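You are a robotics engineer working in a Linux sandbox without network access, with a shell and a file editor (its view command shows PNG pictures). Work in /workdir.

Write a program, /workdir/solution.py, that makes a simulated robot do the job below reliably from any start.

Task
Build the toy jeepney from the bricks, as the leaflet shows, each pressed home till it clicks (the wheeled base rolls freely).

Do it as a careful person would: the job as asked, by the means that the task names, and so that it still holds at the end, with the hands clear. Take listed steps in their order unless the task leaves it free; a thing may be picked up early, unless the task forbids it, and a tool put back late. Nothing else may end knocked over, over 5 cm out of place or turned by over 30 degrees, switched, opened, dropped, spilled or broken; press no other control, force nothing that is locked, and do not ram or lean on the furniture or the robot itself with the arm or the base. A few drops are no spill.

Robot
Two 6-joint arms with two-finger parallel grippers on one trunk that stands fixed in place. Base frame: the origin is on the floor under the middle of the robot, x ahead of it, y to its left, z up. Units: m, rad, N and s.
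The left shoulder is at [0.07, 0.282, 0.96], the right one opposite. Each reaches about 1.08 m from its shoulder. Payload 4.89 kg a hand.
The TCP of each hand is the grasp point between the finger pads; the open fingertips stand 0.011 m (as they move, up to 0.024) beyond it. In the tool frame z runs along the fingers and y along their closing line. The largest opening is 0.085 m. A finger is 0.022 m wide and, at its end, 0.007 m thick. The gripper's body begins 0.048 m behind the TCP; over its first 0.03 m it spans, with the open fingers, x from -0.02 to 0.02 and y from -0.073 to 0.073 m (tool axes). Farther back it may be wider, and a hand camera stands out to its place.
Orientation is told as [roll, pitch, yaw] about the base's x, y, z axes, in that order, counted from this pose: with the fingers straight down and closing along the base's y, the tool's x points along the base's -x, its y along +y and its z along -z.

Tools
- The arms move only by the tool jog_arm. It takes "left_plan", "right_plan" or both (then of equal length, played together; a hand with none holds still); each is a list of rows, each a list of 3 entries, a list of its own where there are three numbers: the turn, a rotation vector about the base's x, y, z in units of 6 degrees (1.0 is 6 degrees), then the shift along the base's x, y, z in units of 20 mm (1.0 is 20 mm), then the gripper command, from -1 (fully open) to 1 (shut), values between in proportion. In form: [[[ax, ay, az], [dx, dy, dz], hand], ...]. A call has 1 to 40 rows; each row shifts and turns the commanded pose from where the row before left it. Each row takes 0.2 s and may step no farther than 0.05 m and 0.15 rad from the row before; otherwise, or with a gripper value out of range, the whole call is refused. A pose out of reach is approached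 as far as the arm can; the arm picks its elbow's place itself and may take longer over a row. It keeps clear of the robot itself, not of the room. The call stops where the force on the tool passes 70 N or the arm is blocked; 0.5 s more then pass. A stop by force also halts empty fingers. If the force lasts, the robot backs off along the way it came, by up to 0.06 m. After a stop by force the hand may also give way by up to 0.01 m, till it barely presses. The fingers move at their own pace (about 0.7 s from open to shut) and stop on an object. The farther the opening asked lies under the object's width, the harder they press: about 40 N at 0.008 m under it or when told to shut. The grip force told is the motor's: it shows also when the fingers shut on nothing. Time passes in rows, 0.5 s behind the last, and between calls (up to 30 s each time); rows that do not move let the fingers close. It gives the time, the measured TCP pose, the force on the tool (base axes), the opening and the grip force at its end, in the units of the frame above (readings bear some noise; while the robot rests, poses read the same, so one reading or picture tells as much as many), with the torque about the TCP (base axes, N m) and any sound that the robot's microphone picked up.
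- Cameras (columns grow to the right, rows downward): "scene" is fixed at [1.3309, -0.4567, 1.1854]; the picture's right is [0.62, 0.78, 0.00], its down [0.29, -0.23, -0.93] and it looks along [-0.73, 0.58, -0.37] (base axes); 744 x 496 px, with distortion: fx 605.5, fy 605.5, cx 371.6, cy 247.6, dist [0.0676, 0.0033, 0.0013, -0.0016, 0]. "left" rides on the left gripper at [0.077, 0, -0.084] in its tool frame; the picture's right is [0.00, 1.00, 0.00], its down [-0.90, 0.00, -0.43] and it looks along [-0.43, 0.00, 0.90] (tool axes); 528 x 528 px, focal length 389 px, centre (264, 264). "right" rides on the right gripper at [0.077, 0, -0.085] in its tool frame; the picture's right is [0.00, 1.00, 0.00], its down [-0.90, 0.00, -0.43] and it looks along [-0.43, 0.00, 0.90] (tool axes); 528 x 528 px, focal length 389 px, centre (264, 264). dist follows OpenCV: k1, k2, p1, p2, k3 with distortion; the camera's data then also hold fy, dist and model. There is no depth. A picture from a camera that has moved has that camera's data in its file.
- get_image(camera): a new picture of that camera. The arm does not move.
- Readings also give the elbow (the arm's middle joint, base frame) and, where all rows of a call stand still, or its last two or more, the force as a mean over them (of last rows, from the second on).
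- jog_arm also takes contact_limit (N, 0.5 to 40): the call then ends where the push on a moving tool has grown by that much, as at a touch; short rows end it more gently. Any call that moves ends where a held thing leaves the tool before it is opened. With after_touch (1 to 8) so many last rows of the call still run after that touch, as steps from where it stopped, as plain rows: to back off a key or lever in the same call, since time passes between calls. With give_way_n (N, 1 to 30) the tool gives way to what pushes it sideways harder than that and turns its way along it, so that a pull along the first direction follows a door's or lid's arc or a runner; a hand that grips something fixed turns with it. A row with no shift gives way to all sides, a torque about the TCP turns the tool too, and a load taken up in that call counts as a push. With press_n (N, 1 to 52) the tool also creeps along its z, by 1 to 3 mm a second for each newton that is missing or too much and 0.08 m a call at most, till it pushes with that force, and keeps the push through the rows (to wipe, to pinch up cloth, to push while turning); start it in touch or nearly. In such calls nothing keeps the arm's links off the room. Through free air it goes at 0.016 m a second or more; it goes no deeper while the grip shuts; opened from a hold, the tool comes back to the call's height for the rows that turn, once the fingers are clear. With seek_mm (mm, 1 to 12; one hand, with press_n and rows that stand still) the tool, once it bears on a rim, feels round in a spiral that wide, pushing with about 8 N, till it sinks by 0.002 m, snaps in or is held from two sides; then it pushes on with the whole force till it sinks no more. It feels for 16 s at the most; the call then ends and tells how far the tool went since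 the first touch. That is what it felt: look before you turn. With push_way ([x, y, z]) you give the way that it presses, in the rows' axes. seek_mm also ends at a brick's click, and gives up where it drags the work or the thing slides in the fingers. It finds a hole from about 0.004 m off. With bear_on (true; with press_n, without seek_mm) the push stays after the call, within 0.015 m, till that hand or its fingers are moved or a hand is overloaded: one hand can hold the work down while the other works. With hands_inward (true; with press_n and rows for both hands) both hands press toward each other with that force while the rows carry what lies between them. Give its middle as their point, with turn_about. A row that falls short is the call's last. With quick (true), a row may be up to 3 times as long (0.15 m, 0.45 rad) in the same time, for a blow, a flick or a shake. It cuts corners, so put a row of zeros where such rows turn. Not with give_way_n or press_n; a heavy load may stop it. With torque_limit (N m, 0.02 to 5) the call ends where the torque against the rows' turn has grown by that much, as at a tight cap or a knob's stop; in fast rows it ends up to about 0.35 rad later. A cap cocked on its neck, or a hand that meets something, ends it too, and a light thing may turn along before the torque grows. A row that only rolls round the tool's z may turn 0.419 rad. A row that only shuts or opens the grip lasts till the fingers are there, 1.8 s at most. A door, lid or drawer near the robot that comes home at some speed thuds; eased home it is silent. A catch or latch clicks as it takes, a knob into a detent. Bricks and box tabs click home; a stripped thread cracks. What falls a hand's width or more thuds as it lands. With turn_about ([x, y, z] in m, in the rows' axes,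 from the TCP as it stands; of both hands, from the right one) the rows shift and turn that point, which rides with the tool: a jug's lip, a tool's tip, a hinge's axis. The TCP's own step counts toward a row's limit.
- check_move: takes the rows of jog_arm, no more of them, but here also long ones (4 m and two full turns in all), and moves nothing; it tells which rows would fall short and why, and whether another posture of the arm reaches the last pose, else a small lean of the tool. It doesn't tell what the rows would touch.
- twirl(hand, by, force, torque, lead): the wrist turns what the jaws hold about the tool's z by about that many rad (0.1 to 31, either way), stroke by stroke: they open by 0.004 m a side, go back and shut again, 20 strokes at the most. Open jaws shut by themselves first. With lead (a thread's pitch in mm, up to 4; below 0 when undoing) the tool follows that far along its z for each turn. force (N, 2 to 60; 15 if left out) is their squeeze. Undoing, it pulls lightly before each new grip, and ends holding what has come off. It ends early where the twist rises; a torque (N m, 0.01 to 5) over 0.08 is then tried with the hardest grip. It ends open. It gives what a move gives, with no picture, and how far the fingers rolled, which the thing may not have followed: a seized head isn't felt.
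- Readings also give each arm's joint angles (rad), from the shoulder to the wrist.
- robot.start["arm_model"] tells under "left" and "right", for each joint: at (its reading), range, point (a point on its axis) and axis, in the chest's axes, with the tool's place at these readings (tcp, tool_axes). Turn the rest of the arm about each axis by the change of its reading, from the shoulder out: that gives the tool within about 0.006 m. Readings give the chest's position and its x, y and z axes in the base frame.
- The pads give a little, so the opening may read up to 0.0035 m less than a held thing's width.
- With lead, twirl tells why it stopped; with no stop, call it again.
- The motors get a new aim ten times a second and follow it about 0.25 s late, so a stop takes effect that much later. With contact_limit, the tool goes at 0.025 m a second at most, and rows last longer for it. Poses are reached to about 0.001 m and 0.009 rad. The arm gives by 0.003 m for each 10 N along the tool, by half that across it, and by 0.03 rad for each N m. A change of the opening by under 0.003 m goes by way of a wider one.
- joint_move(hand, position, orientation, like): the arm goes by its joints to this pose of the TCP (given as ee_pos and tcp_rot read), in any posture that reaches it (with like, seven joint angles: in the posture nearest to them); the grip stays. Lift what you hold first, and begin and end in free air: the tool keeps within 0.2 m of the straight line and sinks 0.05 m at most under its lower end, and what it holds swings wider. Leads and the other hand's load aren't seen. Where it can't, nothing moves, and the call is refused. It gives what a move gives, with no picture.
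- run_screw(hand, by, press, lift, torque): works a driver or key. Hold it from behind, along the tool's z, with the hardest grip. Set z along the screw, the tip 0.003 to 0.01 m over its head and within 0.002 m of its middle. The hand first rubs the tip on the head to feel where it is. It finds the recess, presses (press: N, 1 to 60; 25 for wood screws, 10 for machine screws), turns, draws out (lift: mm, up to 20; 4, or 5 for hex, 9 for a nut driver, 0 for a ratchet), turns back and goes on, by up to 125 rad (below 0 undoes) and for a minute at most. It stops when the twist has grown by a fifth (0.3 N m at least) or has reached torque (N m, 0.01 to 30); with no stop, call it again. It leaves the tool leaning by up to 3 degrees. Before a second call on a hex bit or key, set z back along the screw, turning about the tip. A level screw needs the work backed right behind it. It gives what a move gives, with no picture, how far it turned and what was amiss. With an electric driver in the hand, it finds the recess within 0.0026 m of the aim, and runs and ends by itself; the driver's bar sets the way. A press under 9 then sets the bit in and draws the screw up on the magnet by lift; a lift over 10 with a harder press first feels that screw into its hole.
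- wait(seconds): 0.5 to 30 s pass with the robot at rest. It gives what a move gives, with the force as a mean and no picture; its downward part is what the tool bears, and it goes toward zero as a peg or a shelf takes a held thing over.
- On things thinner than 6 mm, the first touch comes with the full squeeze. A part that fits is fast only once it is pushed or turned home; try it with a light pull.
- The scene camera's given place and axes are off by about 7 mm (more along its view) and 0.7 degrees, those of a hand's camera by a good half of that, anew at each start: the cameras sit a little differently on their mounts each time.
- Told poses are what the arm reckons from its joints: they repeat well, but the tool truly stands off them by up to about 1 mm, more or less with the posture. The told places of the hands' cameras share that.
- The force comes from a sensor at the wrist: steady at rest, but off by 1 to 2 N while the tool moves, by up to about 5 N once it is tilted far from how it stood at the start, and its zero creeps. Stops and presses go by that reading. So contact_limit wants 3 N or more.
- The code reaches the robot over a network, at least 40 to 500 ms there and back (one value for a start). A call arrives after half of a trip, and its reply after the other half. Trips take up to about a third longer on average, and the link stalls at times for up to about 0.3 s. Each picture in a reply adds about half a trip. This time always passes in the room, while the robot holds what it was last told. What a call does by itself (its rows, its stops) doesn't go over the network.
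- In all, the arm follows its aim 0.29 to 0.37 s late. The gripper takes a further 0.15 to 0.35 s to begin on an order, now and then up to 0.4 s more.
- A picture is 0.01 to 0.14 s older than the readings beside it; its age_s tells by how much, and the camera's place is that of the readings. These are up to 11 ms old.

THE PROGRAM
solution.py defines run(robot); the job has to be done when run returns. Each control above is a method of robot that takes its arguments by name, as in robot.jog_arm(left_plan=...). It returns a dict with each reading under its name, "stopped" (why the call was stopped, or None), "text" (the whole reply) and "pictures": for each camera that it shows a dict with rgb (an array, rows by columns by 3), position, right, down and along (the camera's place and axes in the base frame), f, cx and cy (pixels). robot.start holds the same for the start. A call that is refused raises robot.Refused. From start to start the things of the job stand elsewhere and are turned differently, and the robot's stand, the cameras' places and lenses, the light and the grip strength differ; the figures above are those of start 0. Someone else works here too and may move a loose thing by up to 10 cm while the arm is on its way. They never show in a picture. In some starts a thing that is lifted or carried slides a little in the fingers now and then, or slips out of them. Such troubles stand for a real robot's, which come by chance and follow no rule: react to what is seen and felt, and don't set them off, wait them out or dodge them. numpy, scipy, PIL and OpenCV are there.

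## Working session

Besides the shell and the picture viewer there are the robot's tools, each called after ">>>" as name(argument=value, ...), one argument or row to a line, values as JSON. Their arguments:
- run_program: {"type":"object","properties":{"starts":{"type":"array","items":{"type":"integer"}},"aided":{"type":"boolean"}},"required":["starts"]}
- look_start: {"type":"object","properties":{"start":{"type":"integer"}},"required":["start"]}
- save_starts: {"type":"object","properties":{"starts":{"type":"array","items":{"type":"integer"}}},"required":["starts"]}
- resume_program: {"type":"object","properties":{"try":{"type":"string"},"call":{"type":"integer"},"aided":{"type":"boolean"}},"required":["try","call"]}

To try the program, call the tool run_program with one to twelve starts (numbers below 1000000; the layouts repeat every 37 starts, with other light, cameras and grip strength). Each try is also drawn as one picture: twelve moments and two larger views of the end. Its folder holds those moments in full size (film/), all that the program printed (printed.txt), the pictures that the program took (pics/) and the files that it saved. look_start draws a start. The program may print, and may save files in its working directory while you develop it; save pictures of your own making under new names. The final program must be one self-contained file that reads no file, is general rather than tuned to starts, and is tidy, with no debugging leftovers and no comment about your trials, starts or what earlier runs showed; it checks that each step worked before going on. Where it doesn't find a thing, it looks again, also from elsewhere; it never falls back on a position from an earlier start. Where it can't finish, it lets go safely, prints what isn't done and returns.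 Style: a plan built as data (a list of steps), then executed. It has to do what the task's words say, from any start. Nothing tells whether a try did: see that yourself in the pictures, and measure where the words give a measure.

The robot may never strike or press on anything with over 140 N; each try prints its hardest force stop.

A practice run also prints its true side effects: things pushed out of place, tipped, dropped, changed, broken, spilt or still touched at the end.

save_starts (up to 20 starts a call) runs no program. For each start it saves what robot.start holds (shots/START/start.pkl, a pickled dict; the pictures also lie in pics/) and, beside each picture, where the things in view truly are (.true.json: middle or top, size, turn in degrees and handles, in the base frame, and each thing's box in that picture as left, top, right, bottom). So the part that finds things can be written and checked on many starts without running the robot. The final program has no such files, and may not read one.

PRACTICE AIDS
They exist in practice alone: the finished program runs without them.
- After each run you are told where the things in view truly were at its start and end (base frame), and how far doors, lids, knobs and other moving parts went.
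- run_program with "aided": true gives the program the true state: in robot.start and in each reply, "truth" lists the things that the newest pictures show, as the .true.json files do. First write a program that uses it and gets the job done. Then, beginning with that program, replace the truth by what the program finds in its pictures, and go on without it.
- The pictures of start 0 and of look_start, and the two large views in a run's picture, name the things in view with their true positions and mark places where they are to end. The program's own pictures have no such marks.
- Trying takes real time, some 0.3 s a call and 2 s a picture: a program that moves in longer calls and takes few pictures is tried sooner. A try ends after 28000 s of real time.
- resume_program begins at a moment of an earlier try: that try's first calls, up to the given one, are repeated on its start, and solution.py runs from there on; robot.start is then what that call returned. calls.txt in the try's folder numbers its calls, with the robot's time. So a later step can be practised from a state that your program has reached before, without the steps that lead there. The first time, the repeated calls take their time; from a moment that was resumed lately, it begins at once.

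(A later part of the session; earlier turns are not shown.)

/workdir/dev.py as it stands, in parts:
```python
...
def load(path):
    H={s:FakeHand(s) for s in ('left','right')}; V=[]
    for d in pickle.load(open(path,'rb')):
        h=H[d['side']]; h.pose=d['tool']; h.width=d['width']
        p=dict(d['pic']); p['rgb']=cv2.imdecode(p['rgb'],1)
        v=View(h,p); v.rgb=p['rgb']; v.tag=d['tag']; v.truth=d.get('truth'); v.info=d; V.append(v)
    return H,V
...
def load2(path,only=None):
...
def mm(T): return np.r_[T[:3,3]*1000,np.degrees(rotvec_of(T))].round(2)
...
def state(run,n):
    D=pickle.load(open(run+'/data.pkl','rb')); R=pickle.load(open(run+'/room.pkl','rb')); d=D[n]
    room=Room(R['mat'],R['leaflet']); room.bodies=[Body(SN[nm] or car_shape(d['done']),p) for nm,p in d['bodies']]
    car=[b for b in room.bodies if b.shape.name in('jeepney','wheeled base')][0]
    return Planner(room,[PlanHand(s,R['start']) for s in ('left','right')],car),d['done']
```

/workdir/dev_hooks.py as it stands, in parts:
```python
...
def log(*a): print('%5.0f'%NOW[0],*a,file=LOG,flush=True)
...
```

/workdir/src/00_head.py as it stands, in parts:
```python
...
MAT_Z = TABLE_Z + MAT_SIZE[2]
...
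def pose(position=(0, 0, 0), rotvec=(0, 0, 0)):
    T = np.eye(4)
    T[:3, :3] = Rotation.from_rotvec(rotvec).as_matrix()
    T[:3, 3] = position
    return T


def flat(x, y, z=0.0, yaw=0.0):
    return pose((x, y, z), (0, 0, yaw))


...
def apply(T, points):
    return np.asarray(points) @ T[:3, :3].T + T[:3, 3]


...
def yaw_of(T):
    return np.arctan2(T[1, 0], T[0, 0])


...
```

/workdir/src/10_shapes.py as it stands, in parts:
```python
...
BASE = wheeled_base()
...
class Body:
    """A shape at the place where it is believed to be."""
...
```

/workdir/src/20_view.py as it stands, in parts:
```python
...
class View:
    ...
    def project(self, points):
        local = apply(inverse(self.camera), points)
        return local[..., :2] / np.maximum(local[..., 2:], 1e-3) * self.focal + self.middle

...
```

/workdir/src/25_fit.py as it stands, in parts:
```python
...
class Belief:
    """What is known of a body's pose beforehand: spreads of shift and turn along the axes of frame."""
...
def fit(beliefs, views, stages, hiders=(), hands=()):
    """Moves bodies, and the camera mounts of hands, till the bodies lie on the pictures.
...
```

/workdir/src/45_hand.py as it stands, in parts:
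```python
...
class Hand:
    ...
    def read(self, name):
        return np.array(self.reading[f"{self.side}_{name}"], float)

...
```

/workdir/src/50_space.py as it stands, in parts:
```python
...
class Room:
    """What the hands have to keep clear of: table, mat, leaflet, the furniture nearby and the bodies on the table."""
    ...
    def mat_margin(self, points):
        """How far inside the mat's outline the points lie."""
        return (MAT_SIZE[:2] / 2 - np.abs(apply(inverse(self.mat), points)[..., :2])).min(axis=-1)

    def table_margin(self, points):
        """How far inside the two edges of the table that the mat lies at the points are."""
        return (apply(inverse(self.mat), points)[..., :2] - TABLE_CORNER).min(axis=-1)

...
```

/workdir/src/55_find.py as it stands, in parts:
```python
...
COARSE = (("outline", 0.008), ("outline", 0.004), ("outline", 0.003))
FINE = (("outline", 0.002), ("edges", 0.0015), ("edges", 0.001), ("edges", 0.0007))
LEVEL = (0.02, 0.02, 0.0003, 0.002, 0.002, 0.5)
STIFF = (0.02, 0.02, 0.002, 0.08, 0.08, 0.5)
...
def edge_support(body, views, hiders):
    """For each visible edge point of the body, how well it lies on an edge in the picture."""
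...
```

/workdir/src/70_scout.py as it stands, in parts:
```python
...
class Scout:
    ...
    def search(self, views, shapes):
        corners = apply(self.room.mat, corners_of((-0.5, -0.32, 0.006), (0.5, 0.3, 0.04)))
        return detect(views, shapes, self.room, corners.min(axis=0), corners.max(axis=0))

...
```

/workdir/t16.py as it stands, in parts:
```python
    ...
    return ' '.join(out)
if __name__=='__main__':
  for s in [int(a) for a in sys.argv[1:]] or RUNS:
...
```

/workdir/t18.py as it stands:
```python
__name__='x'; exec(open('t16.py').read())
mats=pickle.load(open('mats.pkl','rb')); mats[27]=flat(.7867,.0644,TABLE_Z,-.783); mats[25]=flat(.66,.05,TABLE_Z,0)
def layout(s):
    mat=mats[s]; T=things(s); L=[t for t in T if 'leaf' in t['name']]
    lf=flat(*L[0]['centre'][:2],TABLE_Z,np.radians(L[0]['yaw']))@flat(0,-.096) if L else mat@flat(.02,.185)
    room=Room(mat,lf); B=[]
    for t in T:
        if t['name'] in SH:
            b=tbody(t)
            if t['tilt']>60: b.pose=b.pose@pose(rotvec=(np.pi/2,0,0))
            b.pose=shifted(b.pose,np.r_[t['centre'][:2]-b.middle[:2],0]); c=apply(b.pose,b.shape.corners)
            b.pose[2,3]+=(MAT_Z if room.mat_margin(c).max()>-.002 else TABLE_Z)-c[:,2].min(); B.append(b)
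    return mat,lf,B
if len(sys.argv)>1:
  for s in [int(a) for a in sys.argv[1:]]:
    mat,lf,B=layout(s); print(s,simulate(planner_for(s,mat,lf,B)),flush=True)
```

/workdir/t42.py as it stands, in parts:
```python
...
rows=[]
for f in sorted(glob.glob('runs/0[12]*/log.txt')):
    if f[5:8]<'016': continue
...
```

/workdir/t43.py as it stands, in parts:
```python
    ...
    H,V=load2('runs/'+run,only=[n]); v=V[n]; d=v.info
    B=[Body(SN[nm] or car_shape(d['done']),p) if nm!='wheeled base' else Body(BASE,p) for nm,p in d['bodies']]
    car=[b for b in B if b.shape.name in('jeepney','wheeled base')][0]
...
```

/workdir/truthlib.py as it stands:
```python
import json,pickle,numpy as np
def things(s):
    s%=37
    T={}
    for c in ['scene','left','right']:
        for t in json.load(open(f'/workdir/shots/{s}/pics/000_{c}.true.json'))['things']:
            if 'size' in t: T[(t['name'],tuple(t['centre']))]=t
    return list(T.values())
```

View /tmp/z.png

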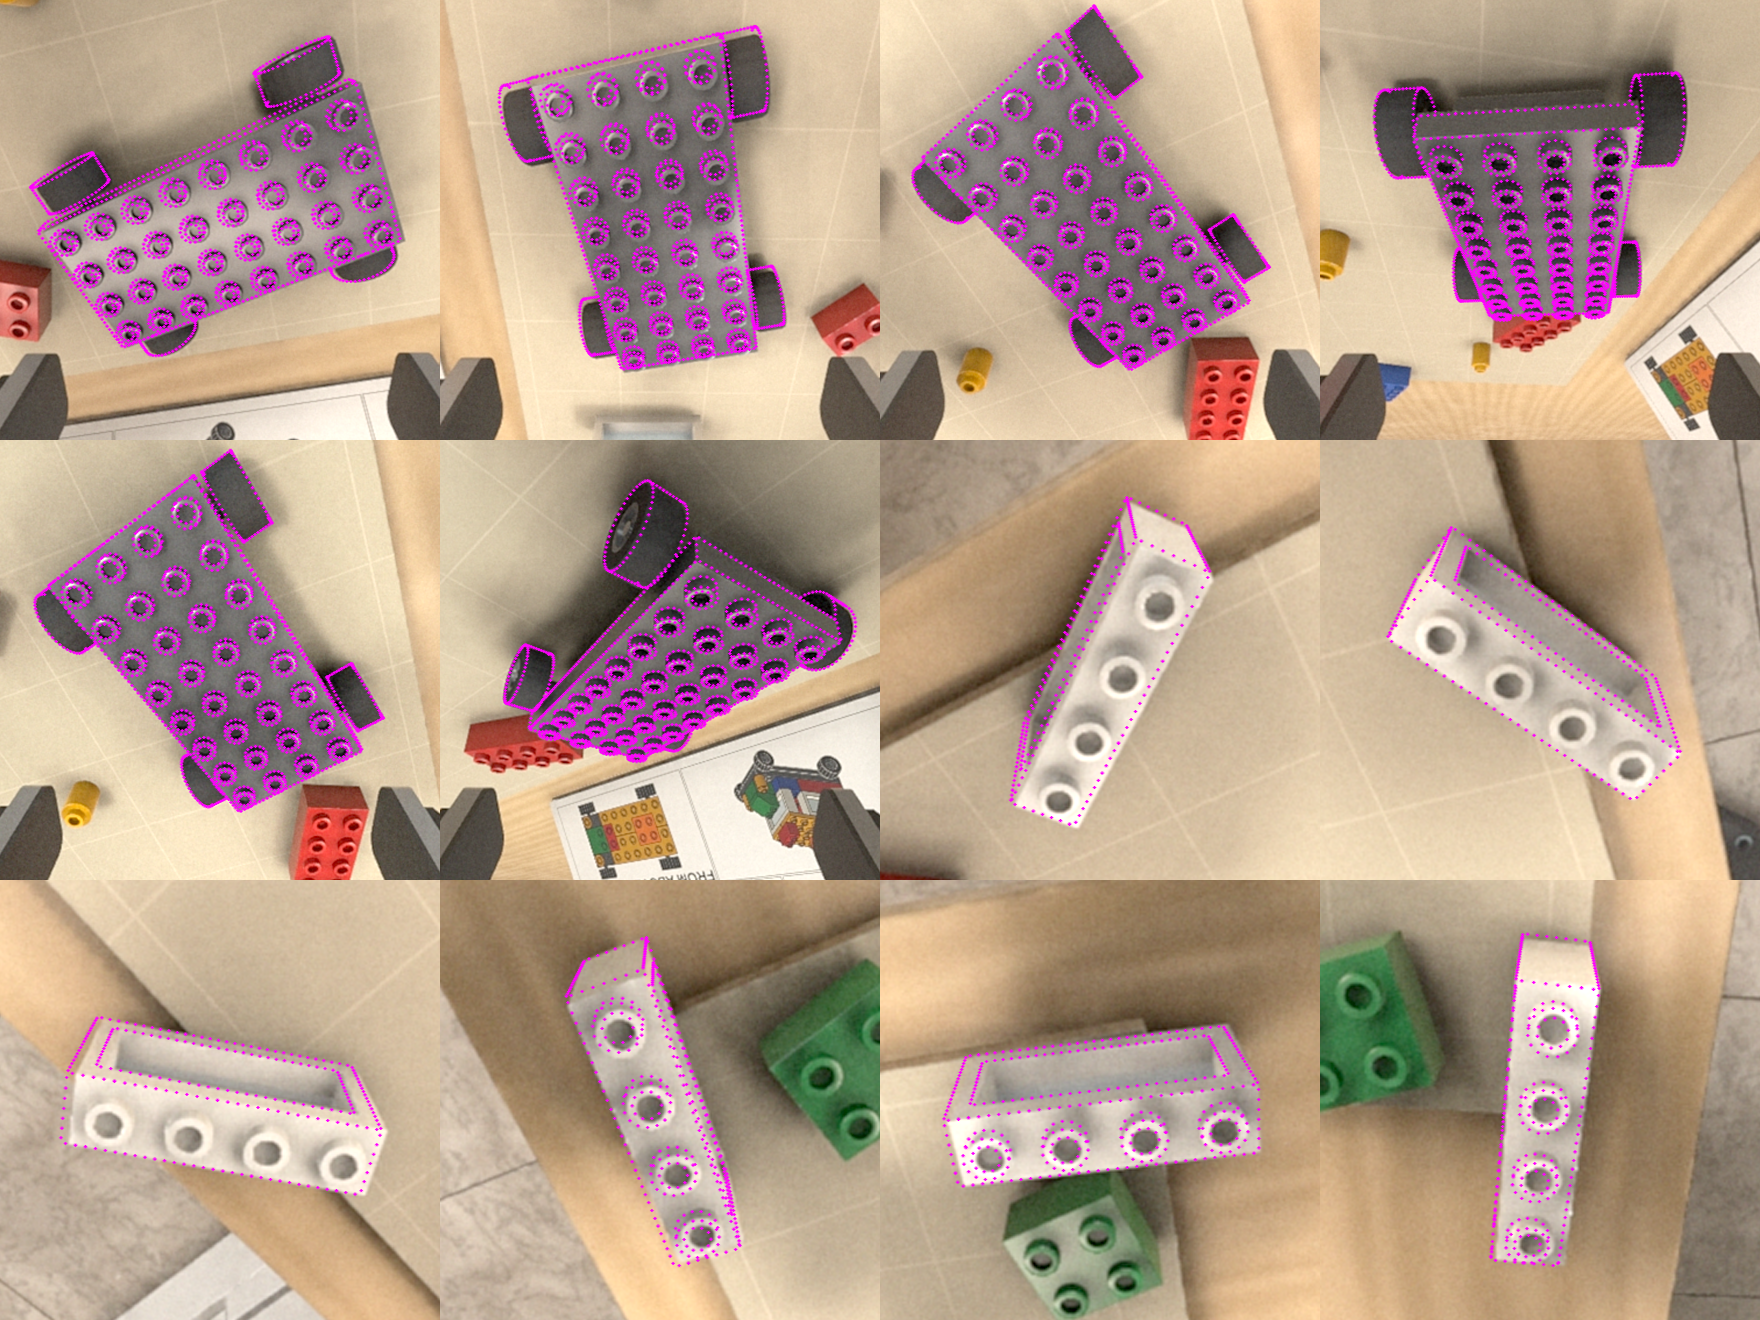

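```bash
cd /workdir && cat > t50.py <<'E'
from dev import *
def setup(run):
    H,V=load2(run,only=list(range(20))); R=pickle.load(open(run+'/room.pkl','rb'))
    final={k:h.mount for k,h in H.items()}
    for h in H.values(): h.mount=np.eye(4); h.doubt=.005
    far=[v for v in V[:20] if not v.info['bodies']]; close=[v for v in V[:20] if len(v.info['bodies'])==1]
    base=Body(BASE,close[0].info['bodies'][0][1]); room=Room(R['mat'],R['leaflet'])
    on_mat=room.mat_margin(apply(base.pose,BASE.corners)).min()>.005
    if on_mat: base.pose=flat(*base.pose[:2,3],MAT_Z,yaw_of(base.pose))
    return list(H.values()),far,close,base,(LEVEL if on_mat else STIFF),final
def rep(tag,H,close,base):
    print(tag,[round(float(edge_support(base,[v],[]).mean()),2) for v in close],[mm(h.mount).round(1).tolist() for h in H],flush=True)
if __name__=='__main__':
    H,far,close,base,sp,final=setup(sys.argv[1]); p0=base.pose; print(mm(p0))
    for k in range(4):
        t=time.time(); fit({base:Belief(p0,sp)},close+far,COARSE+2*FINE,(),H); rep('pass %d %.1fs'%(k,time.time()-t),H,close,base)
    for h in H: h.mount=np.eye(4)
    base.pose=p0
    for k in range(3):
        fit({base:Belief(p0,sp)},close,COARSE+2*FINE,(),H); rep('close only',H,close,base)
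    for h in H: h.mount=np.eye(4)
    base.pose=p0
    for st in COARSE+FINE:
        fit({base:Belief(p0,sp)},close+far,[st],(),H); rep(st,H,close,base)
E
python3 t50.py runs/028_start53
```

```text
[687.26 178.55 729.     0.     0.    12.34]
pass 0 2.2s [0.45, 0.49, 0.64, 0.75, 0.79, 0.77, 0.79, 0.62] [[-0.6, 1.9, 5.3, -0.3, -0.1, 0.1], [0.6, -0.3, -3.5, 0.1, 0.3, -0.3]]
pass 1 1.9s [0.45, 0.49, 0.64, 0.75, 0.79, 0.77, 0.79, 0.62] [[-0.6, 2.0, 5.3, -0.3, -0.1, 0.1], [0.6, -0.3, -3.6, 0.1, 0.3, -0.3]]
pass 2 1.9s [0.45, 0.49, 0.64, 0.75, 0.79, 0.77, 0.79, 0.62] [[-0.6, 2.0, 5.3, -0.3, -0.1, 0.1], [0.6, -0.3, -3.6, 0.1, 0.3, -0.3]]
pass 3 2.0s [0.45, 0.49, 0.64, 0.75, 0.79, 0.77, 0.79, 0.62] [[-0.6, 2.0, 5.3, -0.3, -0.1, 0.1], [0.6, -0.3, -3.6, 0.1, 0.3, -0.3]]
close only [0.75, 0.79, 0.77, 0.79, 0.48, 0.44, 0.63, 0.55] [[-1.2, 1.2, 5.8, -0.3, -0.0, 0.1], [1.3, 0.7, -5.5, 0.5, 0.2, -0.4]]
close only [0.75, 0.79, 0.77, 0.79, 0.48, 0.44, 0.64, 0.55] [[-1.2, 1.2, 5.8, -0.3, -0.0, 0.1], [1.3, 0.7, -5.5, 0.5, 0.2, -0.4]]
close only [0.75, 0.79, 0.77, 0.79, 0.48, 0.44, 0.64, 0.55] [[-1.2, 1.2, 5.8, -0.3, -0.0, 0.1], [1.3, 0.7, -5.5, 0.5, 0.2, -0.4]]
('outline', 0.008) [0.6, 0.57, 0.6, 0.64, 0.68, 0.59, 0.69, 0.55] [[-0.6, 1.7, 4.4, -0.2, -0.2, 0.0], [0.6, -0.3, -4.3, 0.1, 0.2, -0.3]]
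('outline', 0.004) [0.6, 0.66, 0.62, 0.63, 0.62, 0.56, 0.68, 0.55] [[-0.6, 1.4, 4.7, -0.3, -0.2, -0.0], [0.9, -0.3, -4.6, 0.1, 0.2, -0.4]]
('outline', 0.003) [0.6, 0.69, 0.64, 0.63, 0.6, 0.55, 0.67, 0.55] [[-0.6, 1.3, 4.8, -0.3, -0.2, -0.0], [0.9, -0.2, -4.6, 0.1, 0.2, -0.4]]
('outline', 0.002) [0.6, 0.72, 0.65, 0.62, 0.59, 0.54, 0.66, 0.55] [[-0.5, 1.2, 4.8, -0.3, -0.2, -0.1], [1.0, -0.2, -4.6, 0.1, 0.2, -0.4]]
('edges', 0.0015) [0.59, 0.62, 0.65, 0.7, 0.63, 0.54, 0.72, 0.57] [[-0.8, 1.2, 5.2, -0.3, -0.1, -0.0], [1.0, -0.5, -4.0, 0.1, 0.2, -0.5]]
('edges', 0.001) [0.56, 0.54, 0.66, 0.75, 0.67, 0.55, 0.75, 0.58] [[-0.8, 1.2, 5.5, -0.3, -0.1, -0.0], [1.0, -0.6, -3.7, 0.1, 0.2, -0.5]]
('edges', 0.0007) [0.52, 0.48, 0.67, 0.77, 0.73, 0.6, 0.77, 0.59] [[-0.8, 1.4, 5.7, -0.3, -0.1, 0.0], [0.8, -0.6, -3.6, 0.1, 0.2, -0.4]]
```

```bash
cd /workdir && cat > t51.py <<'E'
from t50 import *
for run in sys.argv[1:]:
    H,far,close,base,sp,final=setup(run); p0=base.pose
    print(run,'truth',{tuple(t['centre'])+(t['yaw'],) for v in close for t in v.truth if t['name'].startswith('dark')})
    fit({base:Belief(p0,sp)},close+far,COARSE+2*FINE,(),H); rep('  joint',H,close,base)
    P=[]; S=[]
    for h in H:
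        h.mount=np.eye(4); b=Body(BASE,p0); fit({b:Belief(p0,sp)},[v for v in close+far if v.hand is h],COARSE+2*FINE,(),[h]); P.append(b.pose)
        S+=[round(float(edge_support(b,[v],[]).mean()),2) for v in close if v.hand is h]
    print('  apart',S,[mm(h.mount).round(1).tolist() for h in H],'gap',((P[0]-P[1])[:3,3]*1000).round(1),'%.2f'%np.degrees(yaw_of(P[0])-yaw_of(P[1])),flush=True)
E
python3 t51.py runs/028_start53 runs/026_start* > /tmp/a.txt & python3 t51.py runs/025_start* runs/022_start{0,22} > /tmp/b.txt; wait; cat /tmp/a.txt /tmp/b.txt
```

```text
runs/028_start53 truth {(0.688, 0.178, 0.747, 13.0)}
  joint [0.45, 0.49, 0.64, 0.75, 0.79, 0.77, 0.79, 0.62] [[-0.6, 1.9, 5.3, -0.3, -0.1, 0.1], [0.6, -0.3, -3.5, 0.1, 0.3, -0.3]]
  apart [0.76, 0.79, 0.77, 0.8, 0.79, 0.79, 0.77, 0.7] [[-1.2, 1.2, 5.8, -0.3, -0.0, 0.0], [0.7, 0.0, -4.0, 0.1, 0.2, -0.3]] gap [-1.4 -0.5 -0.8] 0.13
runs/026_start16 truth {(0.688, 0.178, 0.747, 13.0)}
  joint [0.8, 0.75, 0.8, 0.8, 0.83, 0.82, 0.75, 0.83] [[1.1, 2.2, -4.8, 0.0, 0.1, 0.2], [-0.9, -2.3, -7.4, 0.0, 0.3, -0.2]]
  apart [0.83, 0.81, 0.81, 0.83, 0.83, 0.83, 0.84, 0.85] [[1.1, 2.3, -4.9, 0.0, 0.1, 0.2], [-0.8, -2.8, -6.8, -0.0, 0.3, -0.2]] gap [ 0.1 -0.5  0.8] 0.09
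runs/026_start18 truth {(0.712, -0.017, 0.747, 59.0)}
  joint [0.68, 0.73, 0.7, 0.71, 0.81, 0.8, 0.8, 0.84] [[-4.7, 4.5, -6.4, -0.1, 0.5, 0.2], [-2.4, 0.8, -0.5, 0.2, 0.3, 0.3]]
  apart [0.68, 0.73, 0.73, 0.72, 0.79, 0.81, 0.82, 0.84] [[-4.7, 4.3, -5.9, -0.1, 0.5, 0.1], [-2.5, 0.7, -0.4, 0.2, 0.3, 0.3]] gap [-0.2 -0.2 -0.4] 0.02
runs/026_start24 truth {(0.708, 0.118, 0.747, 135.0)}
  joint [0.7, 0.69, 0.72, 0.73, 0.72, 0.7, 0.66, 0.74] [[1.1, 1.5, 0.4, -0.5, -0.2, -0.1], [1.1, 0.8, -1.5, 0.4, 0.1, 0.0]]
  apart [0.71, 0.72, 0.75, 0.72, 0.74, 0.73, 0.7, 0.72] [[1.0, 1.6, 0.2, -0.5, -0.2, -0.1], [1.1, 0.6, -1.3, 0.4, 0.1, -0.1]] gap [-0.  -0.5  0.5] -0.07
runs/026_start26 truth {(0.567, 0.134, 0.747, 180.0)}
  joint [0.82, 0.78, 0.79, 0.85, 0.78, 0.81, 0.8, 0.82] [[2.3, -2.8, 4.0, -0.3, -0.0, -0.1], [-3.5, 3.1, -9.0, 0.3, -0.3, -0.1]]
  apart [0.82, 0.81, 0.8, 0.84, 0.8, 0.81, 0.8, 0.83] [[2.4, -3.0, 4.3, -0.3, -0.0, -0.2], [-3.4, 3.0, -8.8, 0.3, -0.3, -0.1]] gap [ 0.2 -0.3  0. ] 0.08
runs/026_start29 truth {(0.567, 0.134, 0.747, 180.0)}
  joint [0.73, 0.82, 0.78, 0.81, 0.76, 0.78, 0.78, 0.78] [[1.0, 2.6, -5.3, -0.5, -0.1, 0.1], [3.7, -1.3, 0.0, 0.2, 0.1, -0.2]]
  apart [0.79, 0.82, 0.77, 0.82, 0.76, 0.78, 0.78, 0.78] [[1.1, 1.9, -4.8, -0.6, -0.1, -0.3], [3.7, -1.2, -0.0, 0.2, 0.1, -0.2]] gap [-0.2 -0.2 -0.6] 0.41
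runs/026_start3 truth {(0.618, 0.085, 0.747, -103.0)}
  joint [0.78, 0.65, 0.81, 0.82, 0.75, 0.76, 0.75, 0.79] [[3.5, -1.1, 2.3, 0.5, 0.1, -0.2], [2.7, 0.5, 0.4, -0.0, -0.1, 0.0]]
  apart [0.84, 0.81, 0.83, 0.84, 0.79, 0.82, 0.79, 0.8] [[3.7, -0.8, 1.8, 0.5, 0.1, -0.2], [2.7, 0.6, 0.2, -0.0, -0.1, 0.0]] gap [0.6 0.4 0.4] 0.05
runs/025_start1 truth {(0.567, 0.134, 0.747, 180.0)}
  joint [0.83, 0.81, 0.8, 0.87, 0.72, 0.6, 0.71, 0.71] [[0.2, 2.6, -4.3, -0.2, 0.2, 0.1], [-0.2, 0.5, -1.1, 0.1, 0.1, 0.0]]
  apart [0.85, 0.85, 0.83, 0.87, 0.72, 0.72, 0.69, 0.73] [[0.2, 2.3, -3.9, -0.3, 0.2, 0.1], [0.0, 0.4, -1.0, 0.1, 0.1, -0.0]] gap [ 0.2 -0.5 -0.2] -0.00
runs/025_start12 truth {(0.79, 0.074, 0.747, -41.0)}
  joint [0.71, 0.74, 0.73, 0.74, 0.77, 0.77, 0.79, 0.78] [[0.6, 1.0, 1.2, -0.2, -0.2, -0.0], [2.8, 3.2, -3.7, 0.1, 0.4, -0.0]]
  apart [0.7, 0.74, 0.73, 0.74, 0.77, 0.77, 0.79, 0.78] [[0.6, 0.9, 1.3, -0.2, -0.2, 0.0], [2.8, 3.4, -3.8, 0.1, 0.4, -0.0]] gap [ 0.1  0.1 -0.3] -0.04
runs/025_start13 truth {(0.74, 0.153, 0.747, -31.0)}
  joint [0.66, 0.46, 0.42, 0.48, 0.77, 0.78, 0.78, 0.77] [[2.9, 0.6, -2.4, -0.2, -0.4, -0.0], [2.4, -1.0, -2.3, -0.3, -0.2, 0.1]]
  apart [0.79, 0.8, 0.82, 0.82, 0.78, 0.78, 0.78, 0.77] [[4.2, -0.2, -1.6, -0.2, -0.6, -0.1], [2.3, -1.0, -2.2, -0.3, -0.2, 0.1]] gap [-1.2 -1.1 -0.5] -0.19
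runs/025_start14 truth {(0.667, 0.184, 0.747, 180.0)}
  joint [0.79, 0.78, 0.71, 0.82, 0.77, 0.7, 0.73, 0.79] [[-0.1, -3.9, -7.6, 0.2, 0.2, -0.3], [1.6, 1.0, 2.5, -0.1, -0.1, -0.2]]
  apart [0.81, 0.8, 0.79, 0.82, 0.76, 0.77, 0.77, 0.79] [[-0.1, -3.7, -7.6, 0.2, 0.2, -0.3], [1.4, 1.0, 2.5, -0.1, -0.1, -0.2]] gap [-0.1  0.6 -0. ] 0.02
runs/025_start3 truth {(0.618, 0.085, 0.747, -103.0)}
  joint [0.78, 0.71, 0.81, 0.82, 0.76, 0.8, 0.78, 0.8] [[3.6, -1.2, 2.2, 0.5, 0.1, -0.2], [3.0, 0.6, 0.5, -0.0, -0.2, -0.0]]
  apart [0.83, 0.81, 0.84, 0.84, 0.79, 0.81, 0.79, 0.8] [[3.7, -0.9, 1.6, 0.4, 0.1, -0.2], [3.1, 0.6, 0.4, -0.0, -0.2, -0.0]] gap [0.5 0.3 0.6] 0.10
runs/025_start9 truth {(0.57, 0.198, 0.747, 178.0)}
  joint [0.54, 0.56, 0.52, 0.79, 0.76, 0.78, 0.78, 0.8] [[-2.2, -1.4, 2.9, 0.4, -0.3, -0.2], [0.6, 2.1, 2.8, 0.5, -0.0, -0.2]]
  apart [0.82, 0.81, 0.81, 0.85, 0.78, 0.79, 0.79, 0.81] [[-2.3, -2.5, 3.0, 0.2, -0.2, -0.2], [0.6, 2.1, 2.3, 0.4, -0.0, -0.2]] gap [ 0.2  1.2 -0.3] 0.06
runs/022_start0 truth {(0.624, 0.081, 0.747, 71.0)}
  joint [0.79, 0.78, 0.8, 0.79, 0.77, 0.78, 0.78, 0.77] [[-3.9, 0.1, 3.6, -0.1, -0.2, 0.2], [2.1, 4.1, 2.8, 0.2, -0.3, -0.0]]
  apart [0.78, 0.79, 0.8, 0.8, 0.77, 0.78, 0.78, 0.77] [[-3.9, 0.1, 3.6, -0.2, -0.2, 0.2], [2.1, 4.0, 2.9, 0.2, -0.3, 0.0]] gap [ 0.  -0.1  0.2] 0.04
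runs/022_start22 truth {(0.675, 0.079, 0.747, 108.0)}
  joint [0.63, 0.77, 0.78, 0.76, 0.75, 0.74, 0.74, 0.78] [[-0.3, 2.0, -0.4, -0.3, 0.1, -0.4], [3.7, 1.7, -6.4, -0.0, 0.1, 0.1]]
  apart [0.73, 0.69, 0.79, 0.77, 0.75, 0.74, 0.74, 0.77] [[-0.4, 2.1, -0.2, -0.2, 0.1, -0.4], [3.7, 1.5, -6.2, -0.0, 0.1, 0.1]] gap [-0.2 -0.2  0.2] -0.07
```

```bash
cd /workdir && cat > t52.py <<'E'
from t50 import *
for run in sys.argv[1:]:
    H,far,close,base,sp,final=setup(run); p0=base.pose; R=pickle.load(open(run+'/room.pkl','rb'))
    I=[(int(m[1]),m[2]) for m in (re.search(r'inspect (\d+) (.*?) \[',l) for l in open(run+'/log.txt')) if m and m[2]!='jeepney'][:14]
    H2,V=load2(run,only=[k for n,_ in I for k in (n-1,n,n+1)])
    def metric():
        for h in H: H2[h.side].mount=h.mount
        S=[]
        for n,name in I:
            vs=[V[n-1],V[n]]
            if vs[0].hand is not vs[1].hand or n+1>=len(V): continue
            c=[Body(SN[name],p) for nm,p in V[n+1].info['bodies'] if nm==name]
            if not c: continue
            b=min(c,key=lambda b:np.linalg.norm(vs[1].project(b.middle)-[264,220]))
            fit({b:Belief(b.pose,LEVEL if abs(b.pose[2,:3]).max()>.9999 else STIFF)},vs,FINE); S.append(edge_support(b,vs,[]).mean())
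        return '%.3f/%.2f'%(np.mean(S),np.min(S))
    for h in H: h.mount=final[h.side]
    old=metric()
    for h in H:
        h.mount=np.eye(4); b=Body(BASE,p0); fit({b:Belief(p0,sp)},[v for v in close+far if v.hand is h],COARSE+2*FINE,(),[h])
    a=metric()
    for h in H:
        h.doubt=.002
        B=[Body(SN[n],p) for n,p,s in R['bodies'] if s>1.35 or n=='wheeled base']
        fit({b:Belief(b.pose,LEVEL if abs(b.pose[2,:3]).max()>.9999 else STIFF) for b in B},[v for v in close+far if v.hand is h],FINE,B,[h])
    print(run,'old',old,'stage1',a,'stage2',metric(),flush=True)
E
python3 t52.py runs/026_start{3,18,24,26,29} runs/022_start{17,28} > /tmp/a.txt 2>&1 & python3 t52.py runs/025_start{1,9,12,13,14} runs/022_start{0,22} > /tmp/b.txt 2>&1; wait; cat /tmp/a.txt /tmp/b.txt
cat > t53.py <<'E'
exec(open('t18.py').read().split('if len(sys.argv)')[0])
for s in range(37):
    mat,lf,B=layout(s); room=Room(mat,lf)
    for t in things(s):
        if t['name'] in SH:
            m=room.mat_margin(np.array(t['centre'])); tm=room.table_margin(np.array(t['centre']))
            if -0.008<m<0.008 or tm<0.015: print(s,t['name'][:28],'mat %.4f table %.3f'%(m,tm),'tilt',t['tilt'],t['foot_top_z'])
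E
python3 t53.py
```

```text
runs/026_start3 old 0.778/0.66 stage1 0.794/0.65 stage2 0.794/0.66
runs/026_start18 old 0.730/0.50 stage1 0.729/0.50 stage2 0.731/0.50
runs/026_start24 old 0.632/0.56 stage1 0.631/0.56 stage2 0.633/0.56
runs/026_start26 old 0.784/0.67 stage1 0.786/0.68 stage2 0.784/0.67
runs/026_start29 old 0.722/0.56 stage1 0.723/0.56 stage2 0.723/0.56
runs/022_start17 old 0.776/0.66 stage1 0.783/0.68 stage2 0.783/0.68
runs/022_start28 old 0.769/0.66 stage1 0.769/0.67 stage2 0.782/0.69
runs/025_start1 old 0.684/0.57 stage1 0.684/0.57 stage2 0.687/0.59
runs/025_start9 old 0.743/0.58 stage1 0.735/0.56 stage2 0.740/0.57
runs/025_start12 old 0.696/0.57 stage1 0.695/0.57 stage2 0.695/0.57
runs/025_start13 old 0.736/0.58 stage1 0.773/0.67 stage2 0.777/0.67
runs/025_start14 old 0.733/0.64 stage1 0.731/0.63 stage2 0.733/0.63
runs/022_start0 old 0.677/0.59 stage1 0.677/0.59 stage2 0.677/0.59
runs/022_start22 old 0.701/0.60 stage1 0.696/0.58 stage2 0.695/0.57
0 white one-by-four window fra mat 0.0079 table 0.160 tilt 0 [0.729, 0.772]
1 white one-by-four window fra mat 0.0009 table 0.034 tilt 0 [0.729, 0.772]
3 red two-by-four brick mat 0.0002 table 0.108 tilt 0 [0.729, 0.752]
4 yellow round brick mat -0.0001 table 0.033 tilt 0 [0.72, 0.743]
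5 yellow round brick mat -0.0181 table 0.015 tilt 0 [0.72, 0.743]
7 green two-by-two brick mat 0.0058 table 0.039 tilt 0 [0.729, 0.752]
7 green two-by-two sloped bric mat 0.0042 table 0.037 tilt 0 [0.729, 0.752]
7 red one-by-two brick mat 0.0029 table 0.036 tilt 0 [0.729, 0.752]
9 green two-by-two sloped bric mat 0.0077 table 0.041 tilt 0 [0.729, 0.752]
9 yellow two-by-six building p mat 0.0062 table 0.039 tilt 0 [0.729, 0.74]
10 blue two-by-four brick mat -0.0045 table 0.114 tilt 10 [0.72, 0.754]
10 green two-by-two brick mat -0.0039 table 0.086 tilt 0 [0.729, 0.752]
10 white one-by-four window fra mat 0.0005 table 0.091 tilt 0 [0.729, 0.772]
11 green two-by-two sloped bric mat -0.0192 table 0.014 tilt 23 [0.72, 0.754]
11 yellow two-by-six building p mat -0.0005 table 0.090 tilt 20 [0.72, 0.742]
12 yellow round brick mat 0.0042 table 0.037 tilt 0 [0.729, 0.752]
12 green two-by-two sloped bric mat -0.0021 table 0.088 tilt 0 [0.729, 0.752]
13 yellow round brick mat -0.0230 table 0.010 tilt 0 [0.72, 0.743]
14 blue two-by-four brick mat 0.0058 table 0.039 tilt 0 [0.729, 0.752]
16 white one-by-four window fra mat -0.0007 table 0.069 tilt 0 [0.729, 0.772]
16 yellow two-by-six building p mat 0.0078 table 0.126 tilt 0 [0.729, 0.74]
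17 blue two-by-four brick mat 0.0044 table 0.037 tilt 20 [0.72, 0.753]
17 green two-by-two brick mat 0.0004 table 0.033 tilt 20 [0.72, 0.755]
17 yellow round brick mat -0.0002 table 0.033 tilt 0 [0.72, 0.743]
17 orange two-by-two brick mat 0.0077 table 0.098 tilt 0 [0.729, 0.752]
18 white one-by-four window fra mat 0.0021 table 0.035 tilt 0 [0.729, 0.772]
19 yellow round brick mat -0.0271 table 0.006 tilt 0 [0.72, 0.743]
19 green two-by-two sloped bric mat -0.0008 table 0.089 tilt 18 [0.72, 0.753]
19 red one-by-two brick mat 0.0047 table 0.038 tilt 0 [0.729, 0.752]
20 red one-by-two brick mat -0.0061 table 0.084 tilt 24 [0.72, 0.754]
21 yellow two-by-six building p mat 0.0048 table 0.095 tilt 0 [0.729, 0.74]
22 blue two-by-four brick mat 0.0063 table 0.039 tilt 0 [0.729, 0.752]
22 yellow round brick mat 0.0058 table 0.039 tilt 0 [0.729, 0.752]
24 red two-by-four brick mat -0.0049 table 0.131 tilt 11 [0.72, 0.757]
25 yellow round brick mat -0.0220 table 0.011 tilt 0 [0.72, 0.743]
25 red one-by-two brick mat 0.0010 table 0.034 tilt 0 [0.729, 0.752]
26 yellow round brick mat -0.0192 table 0.014 tilt 0 [0.72, 0.743]
27 red two-by-four brick mat 0.0042 table 0.110 tilt 0 [0.729, 0.752]
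27 yellow round brick mat -0.0549 table 0.014 tilt 0 [0.72, 0.743]
27 orange two-by-two brick mat 0.0072 table 0.097 tilt 0 [0.729, 0.752]
30 white one-by-four window fra mat 0.0062 table 0.039 tilt 0 [0.729, 0.772]
31 red two-by-four brick mat 0.0071 table 0.040 tilt 0 [0.729, 0.752]
31 yellow two-by-six building p mat 0.0076 table 0.041 tilt 0 [0.729, 0.74]
33 red two-by-four brick mat 0.0054 table 0.154 tilt 0 [0.729, 0.752]
33 green two-by-two brick mat -0.0007 table 0.032 tilt 0 [0.729, 0.752]
34 green two-by-two brick mat 0.0001 table 0.033 tilt 0 [0.729, 0.752]
34 green two-by-two sloped bric mat -0.0038 table 0.086 tilt 21 [0.72, 0.758]
34 white one-by-four window fra mat -0.0001 table 0.033 tilt 0 [0.729, 0.772]
```

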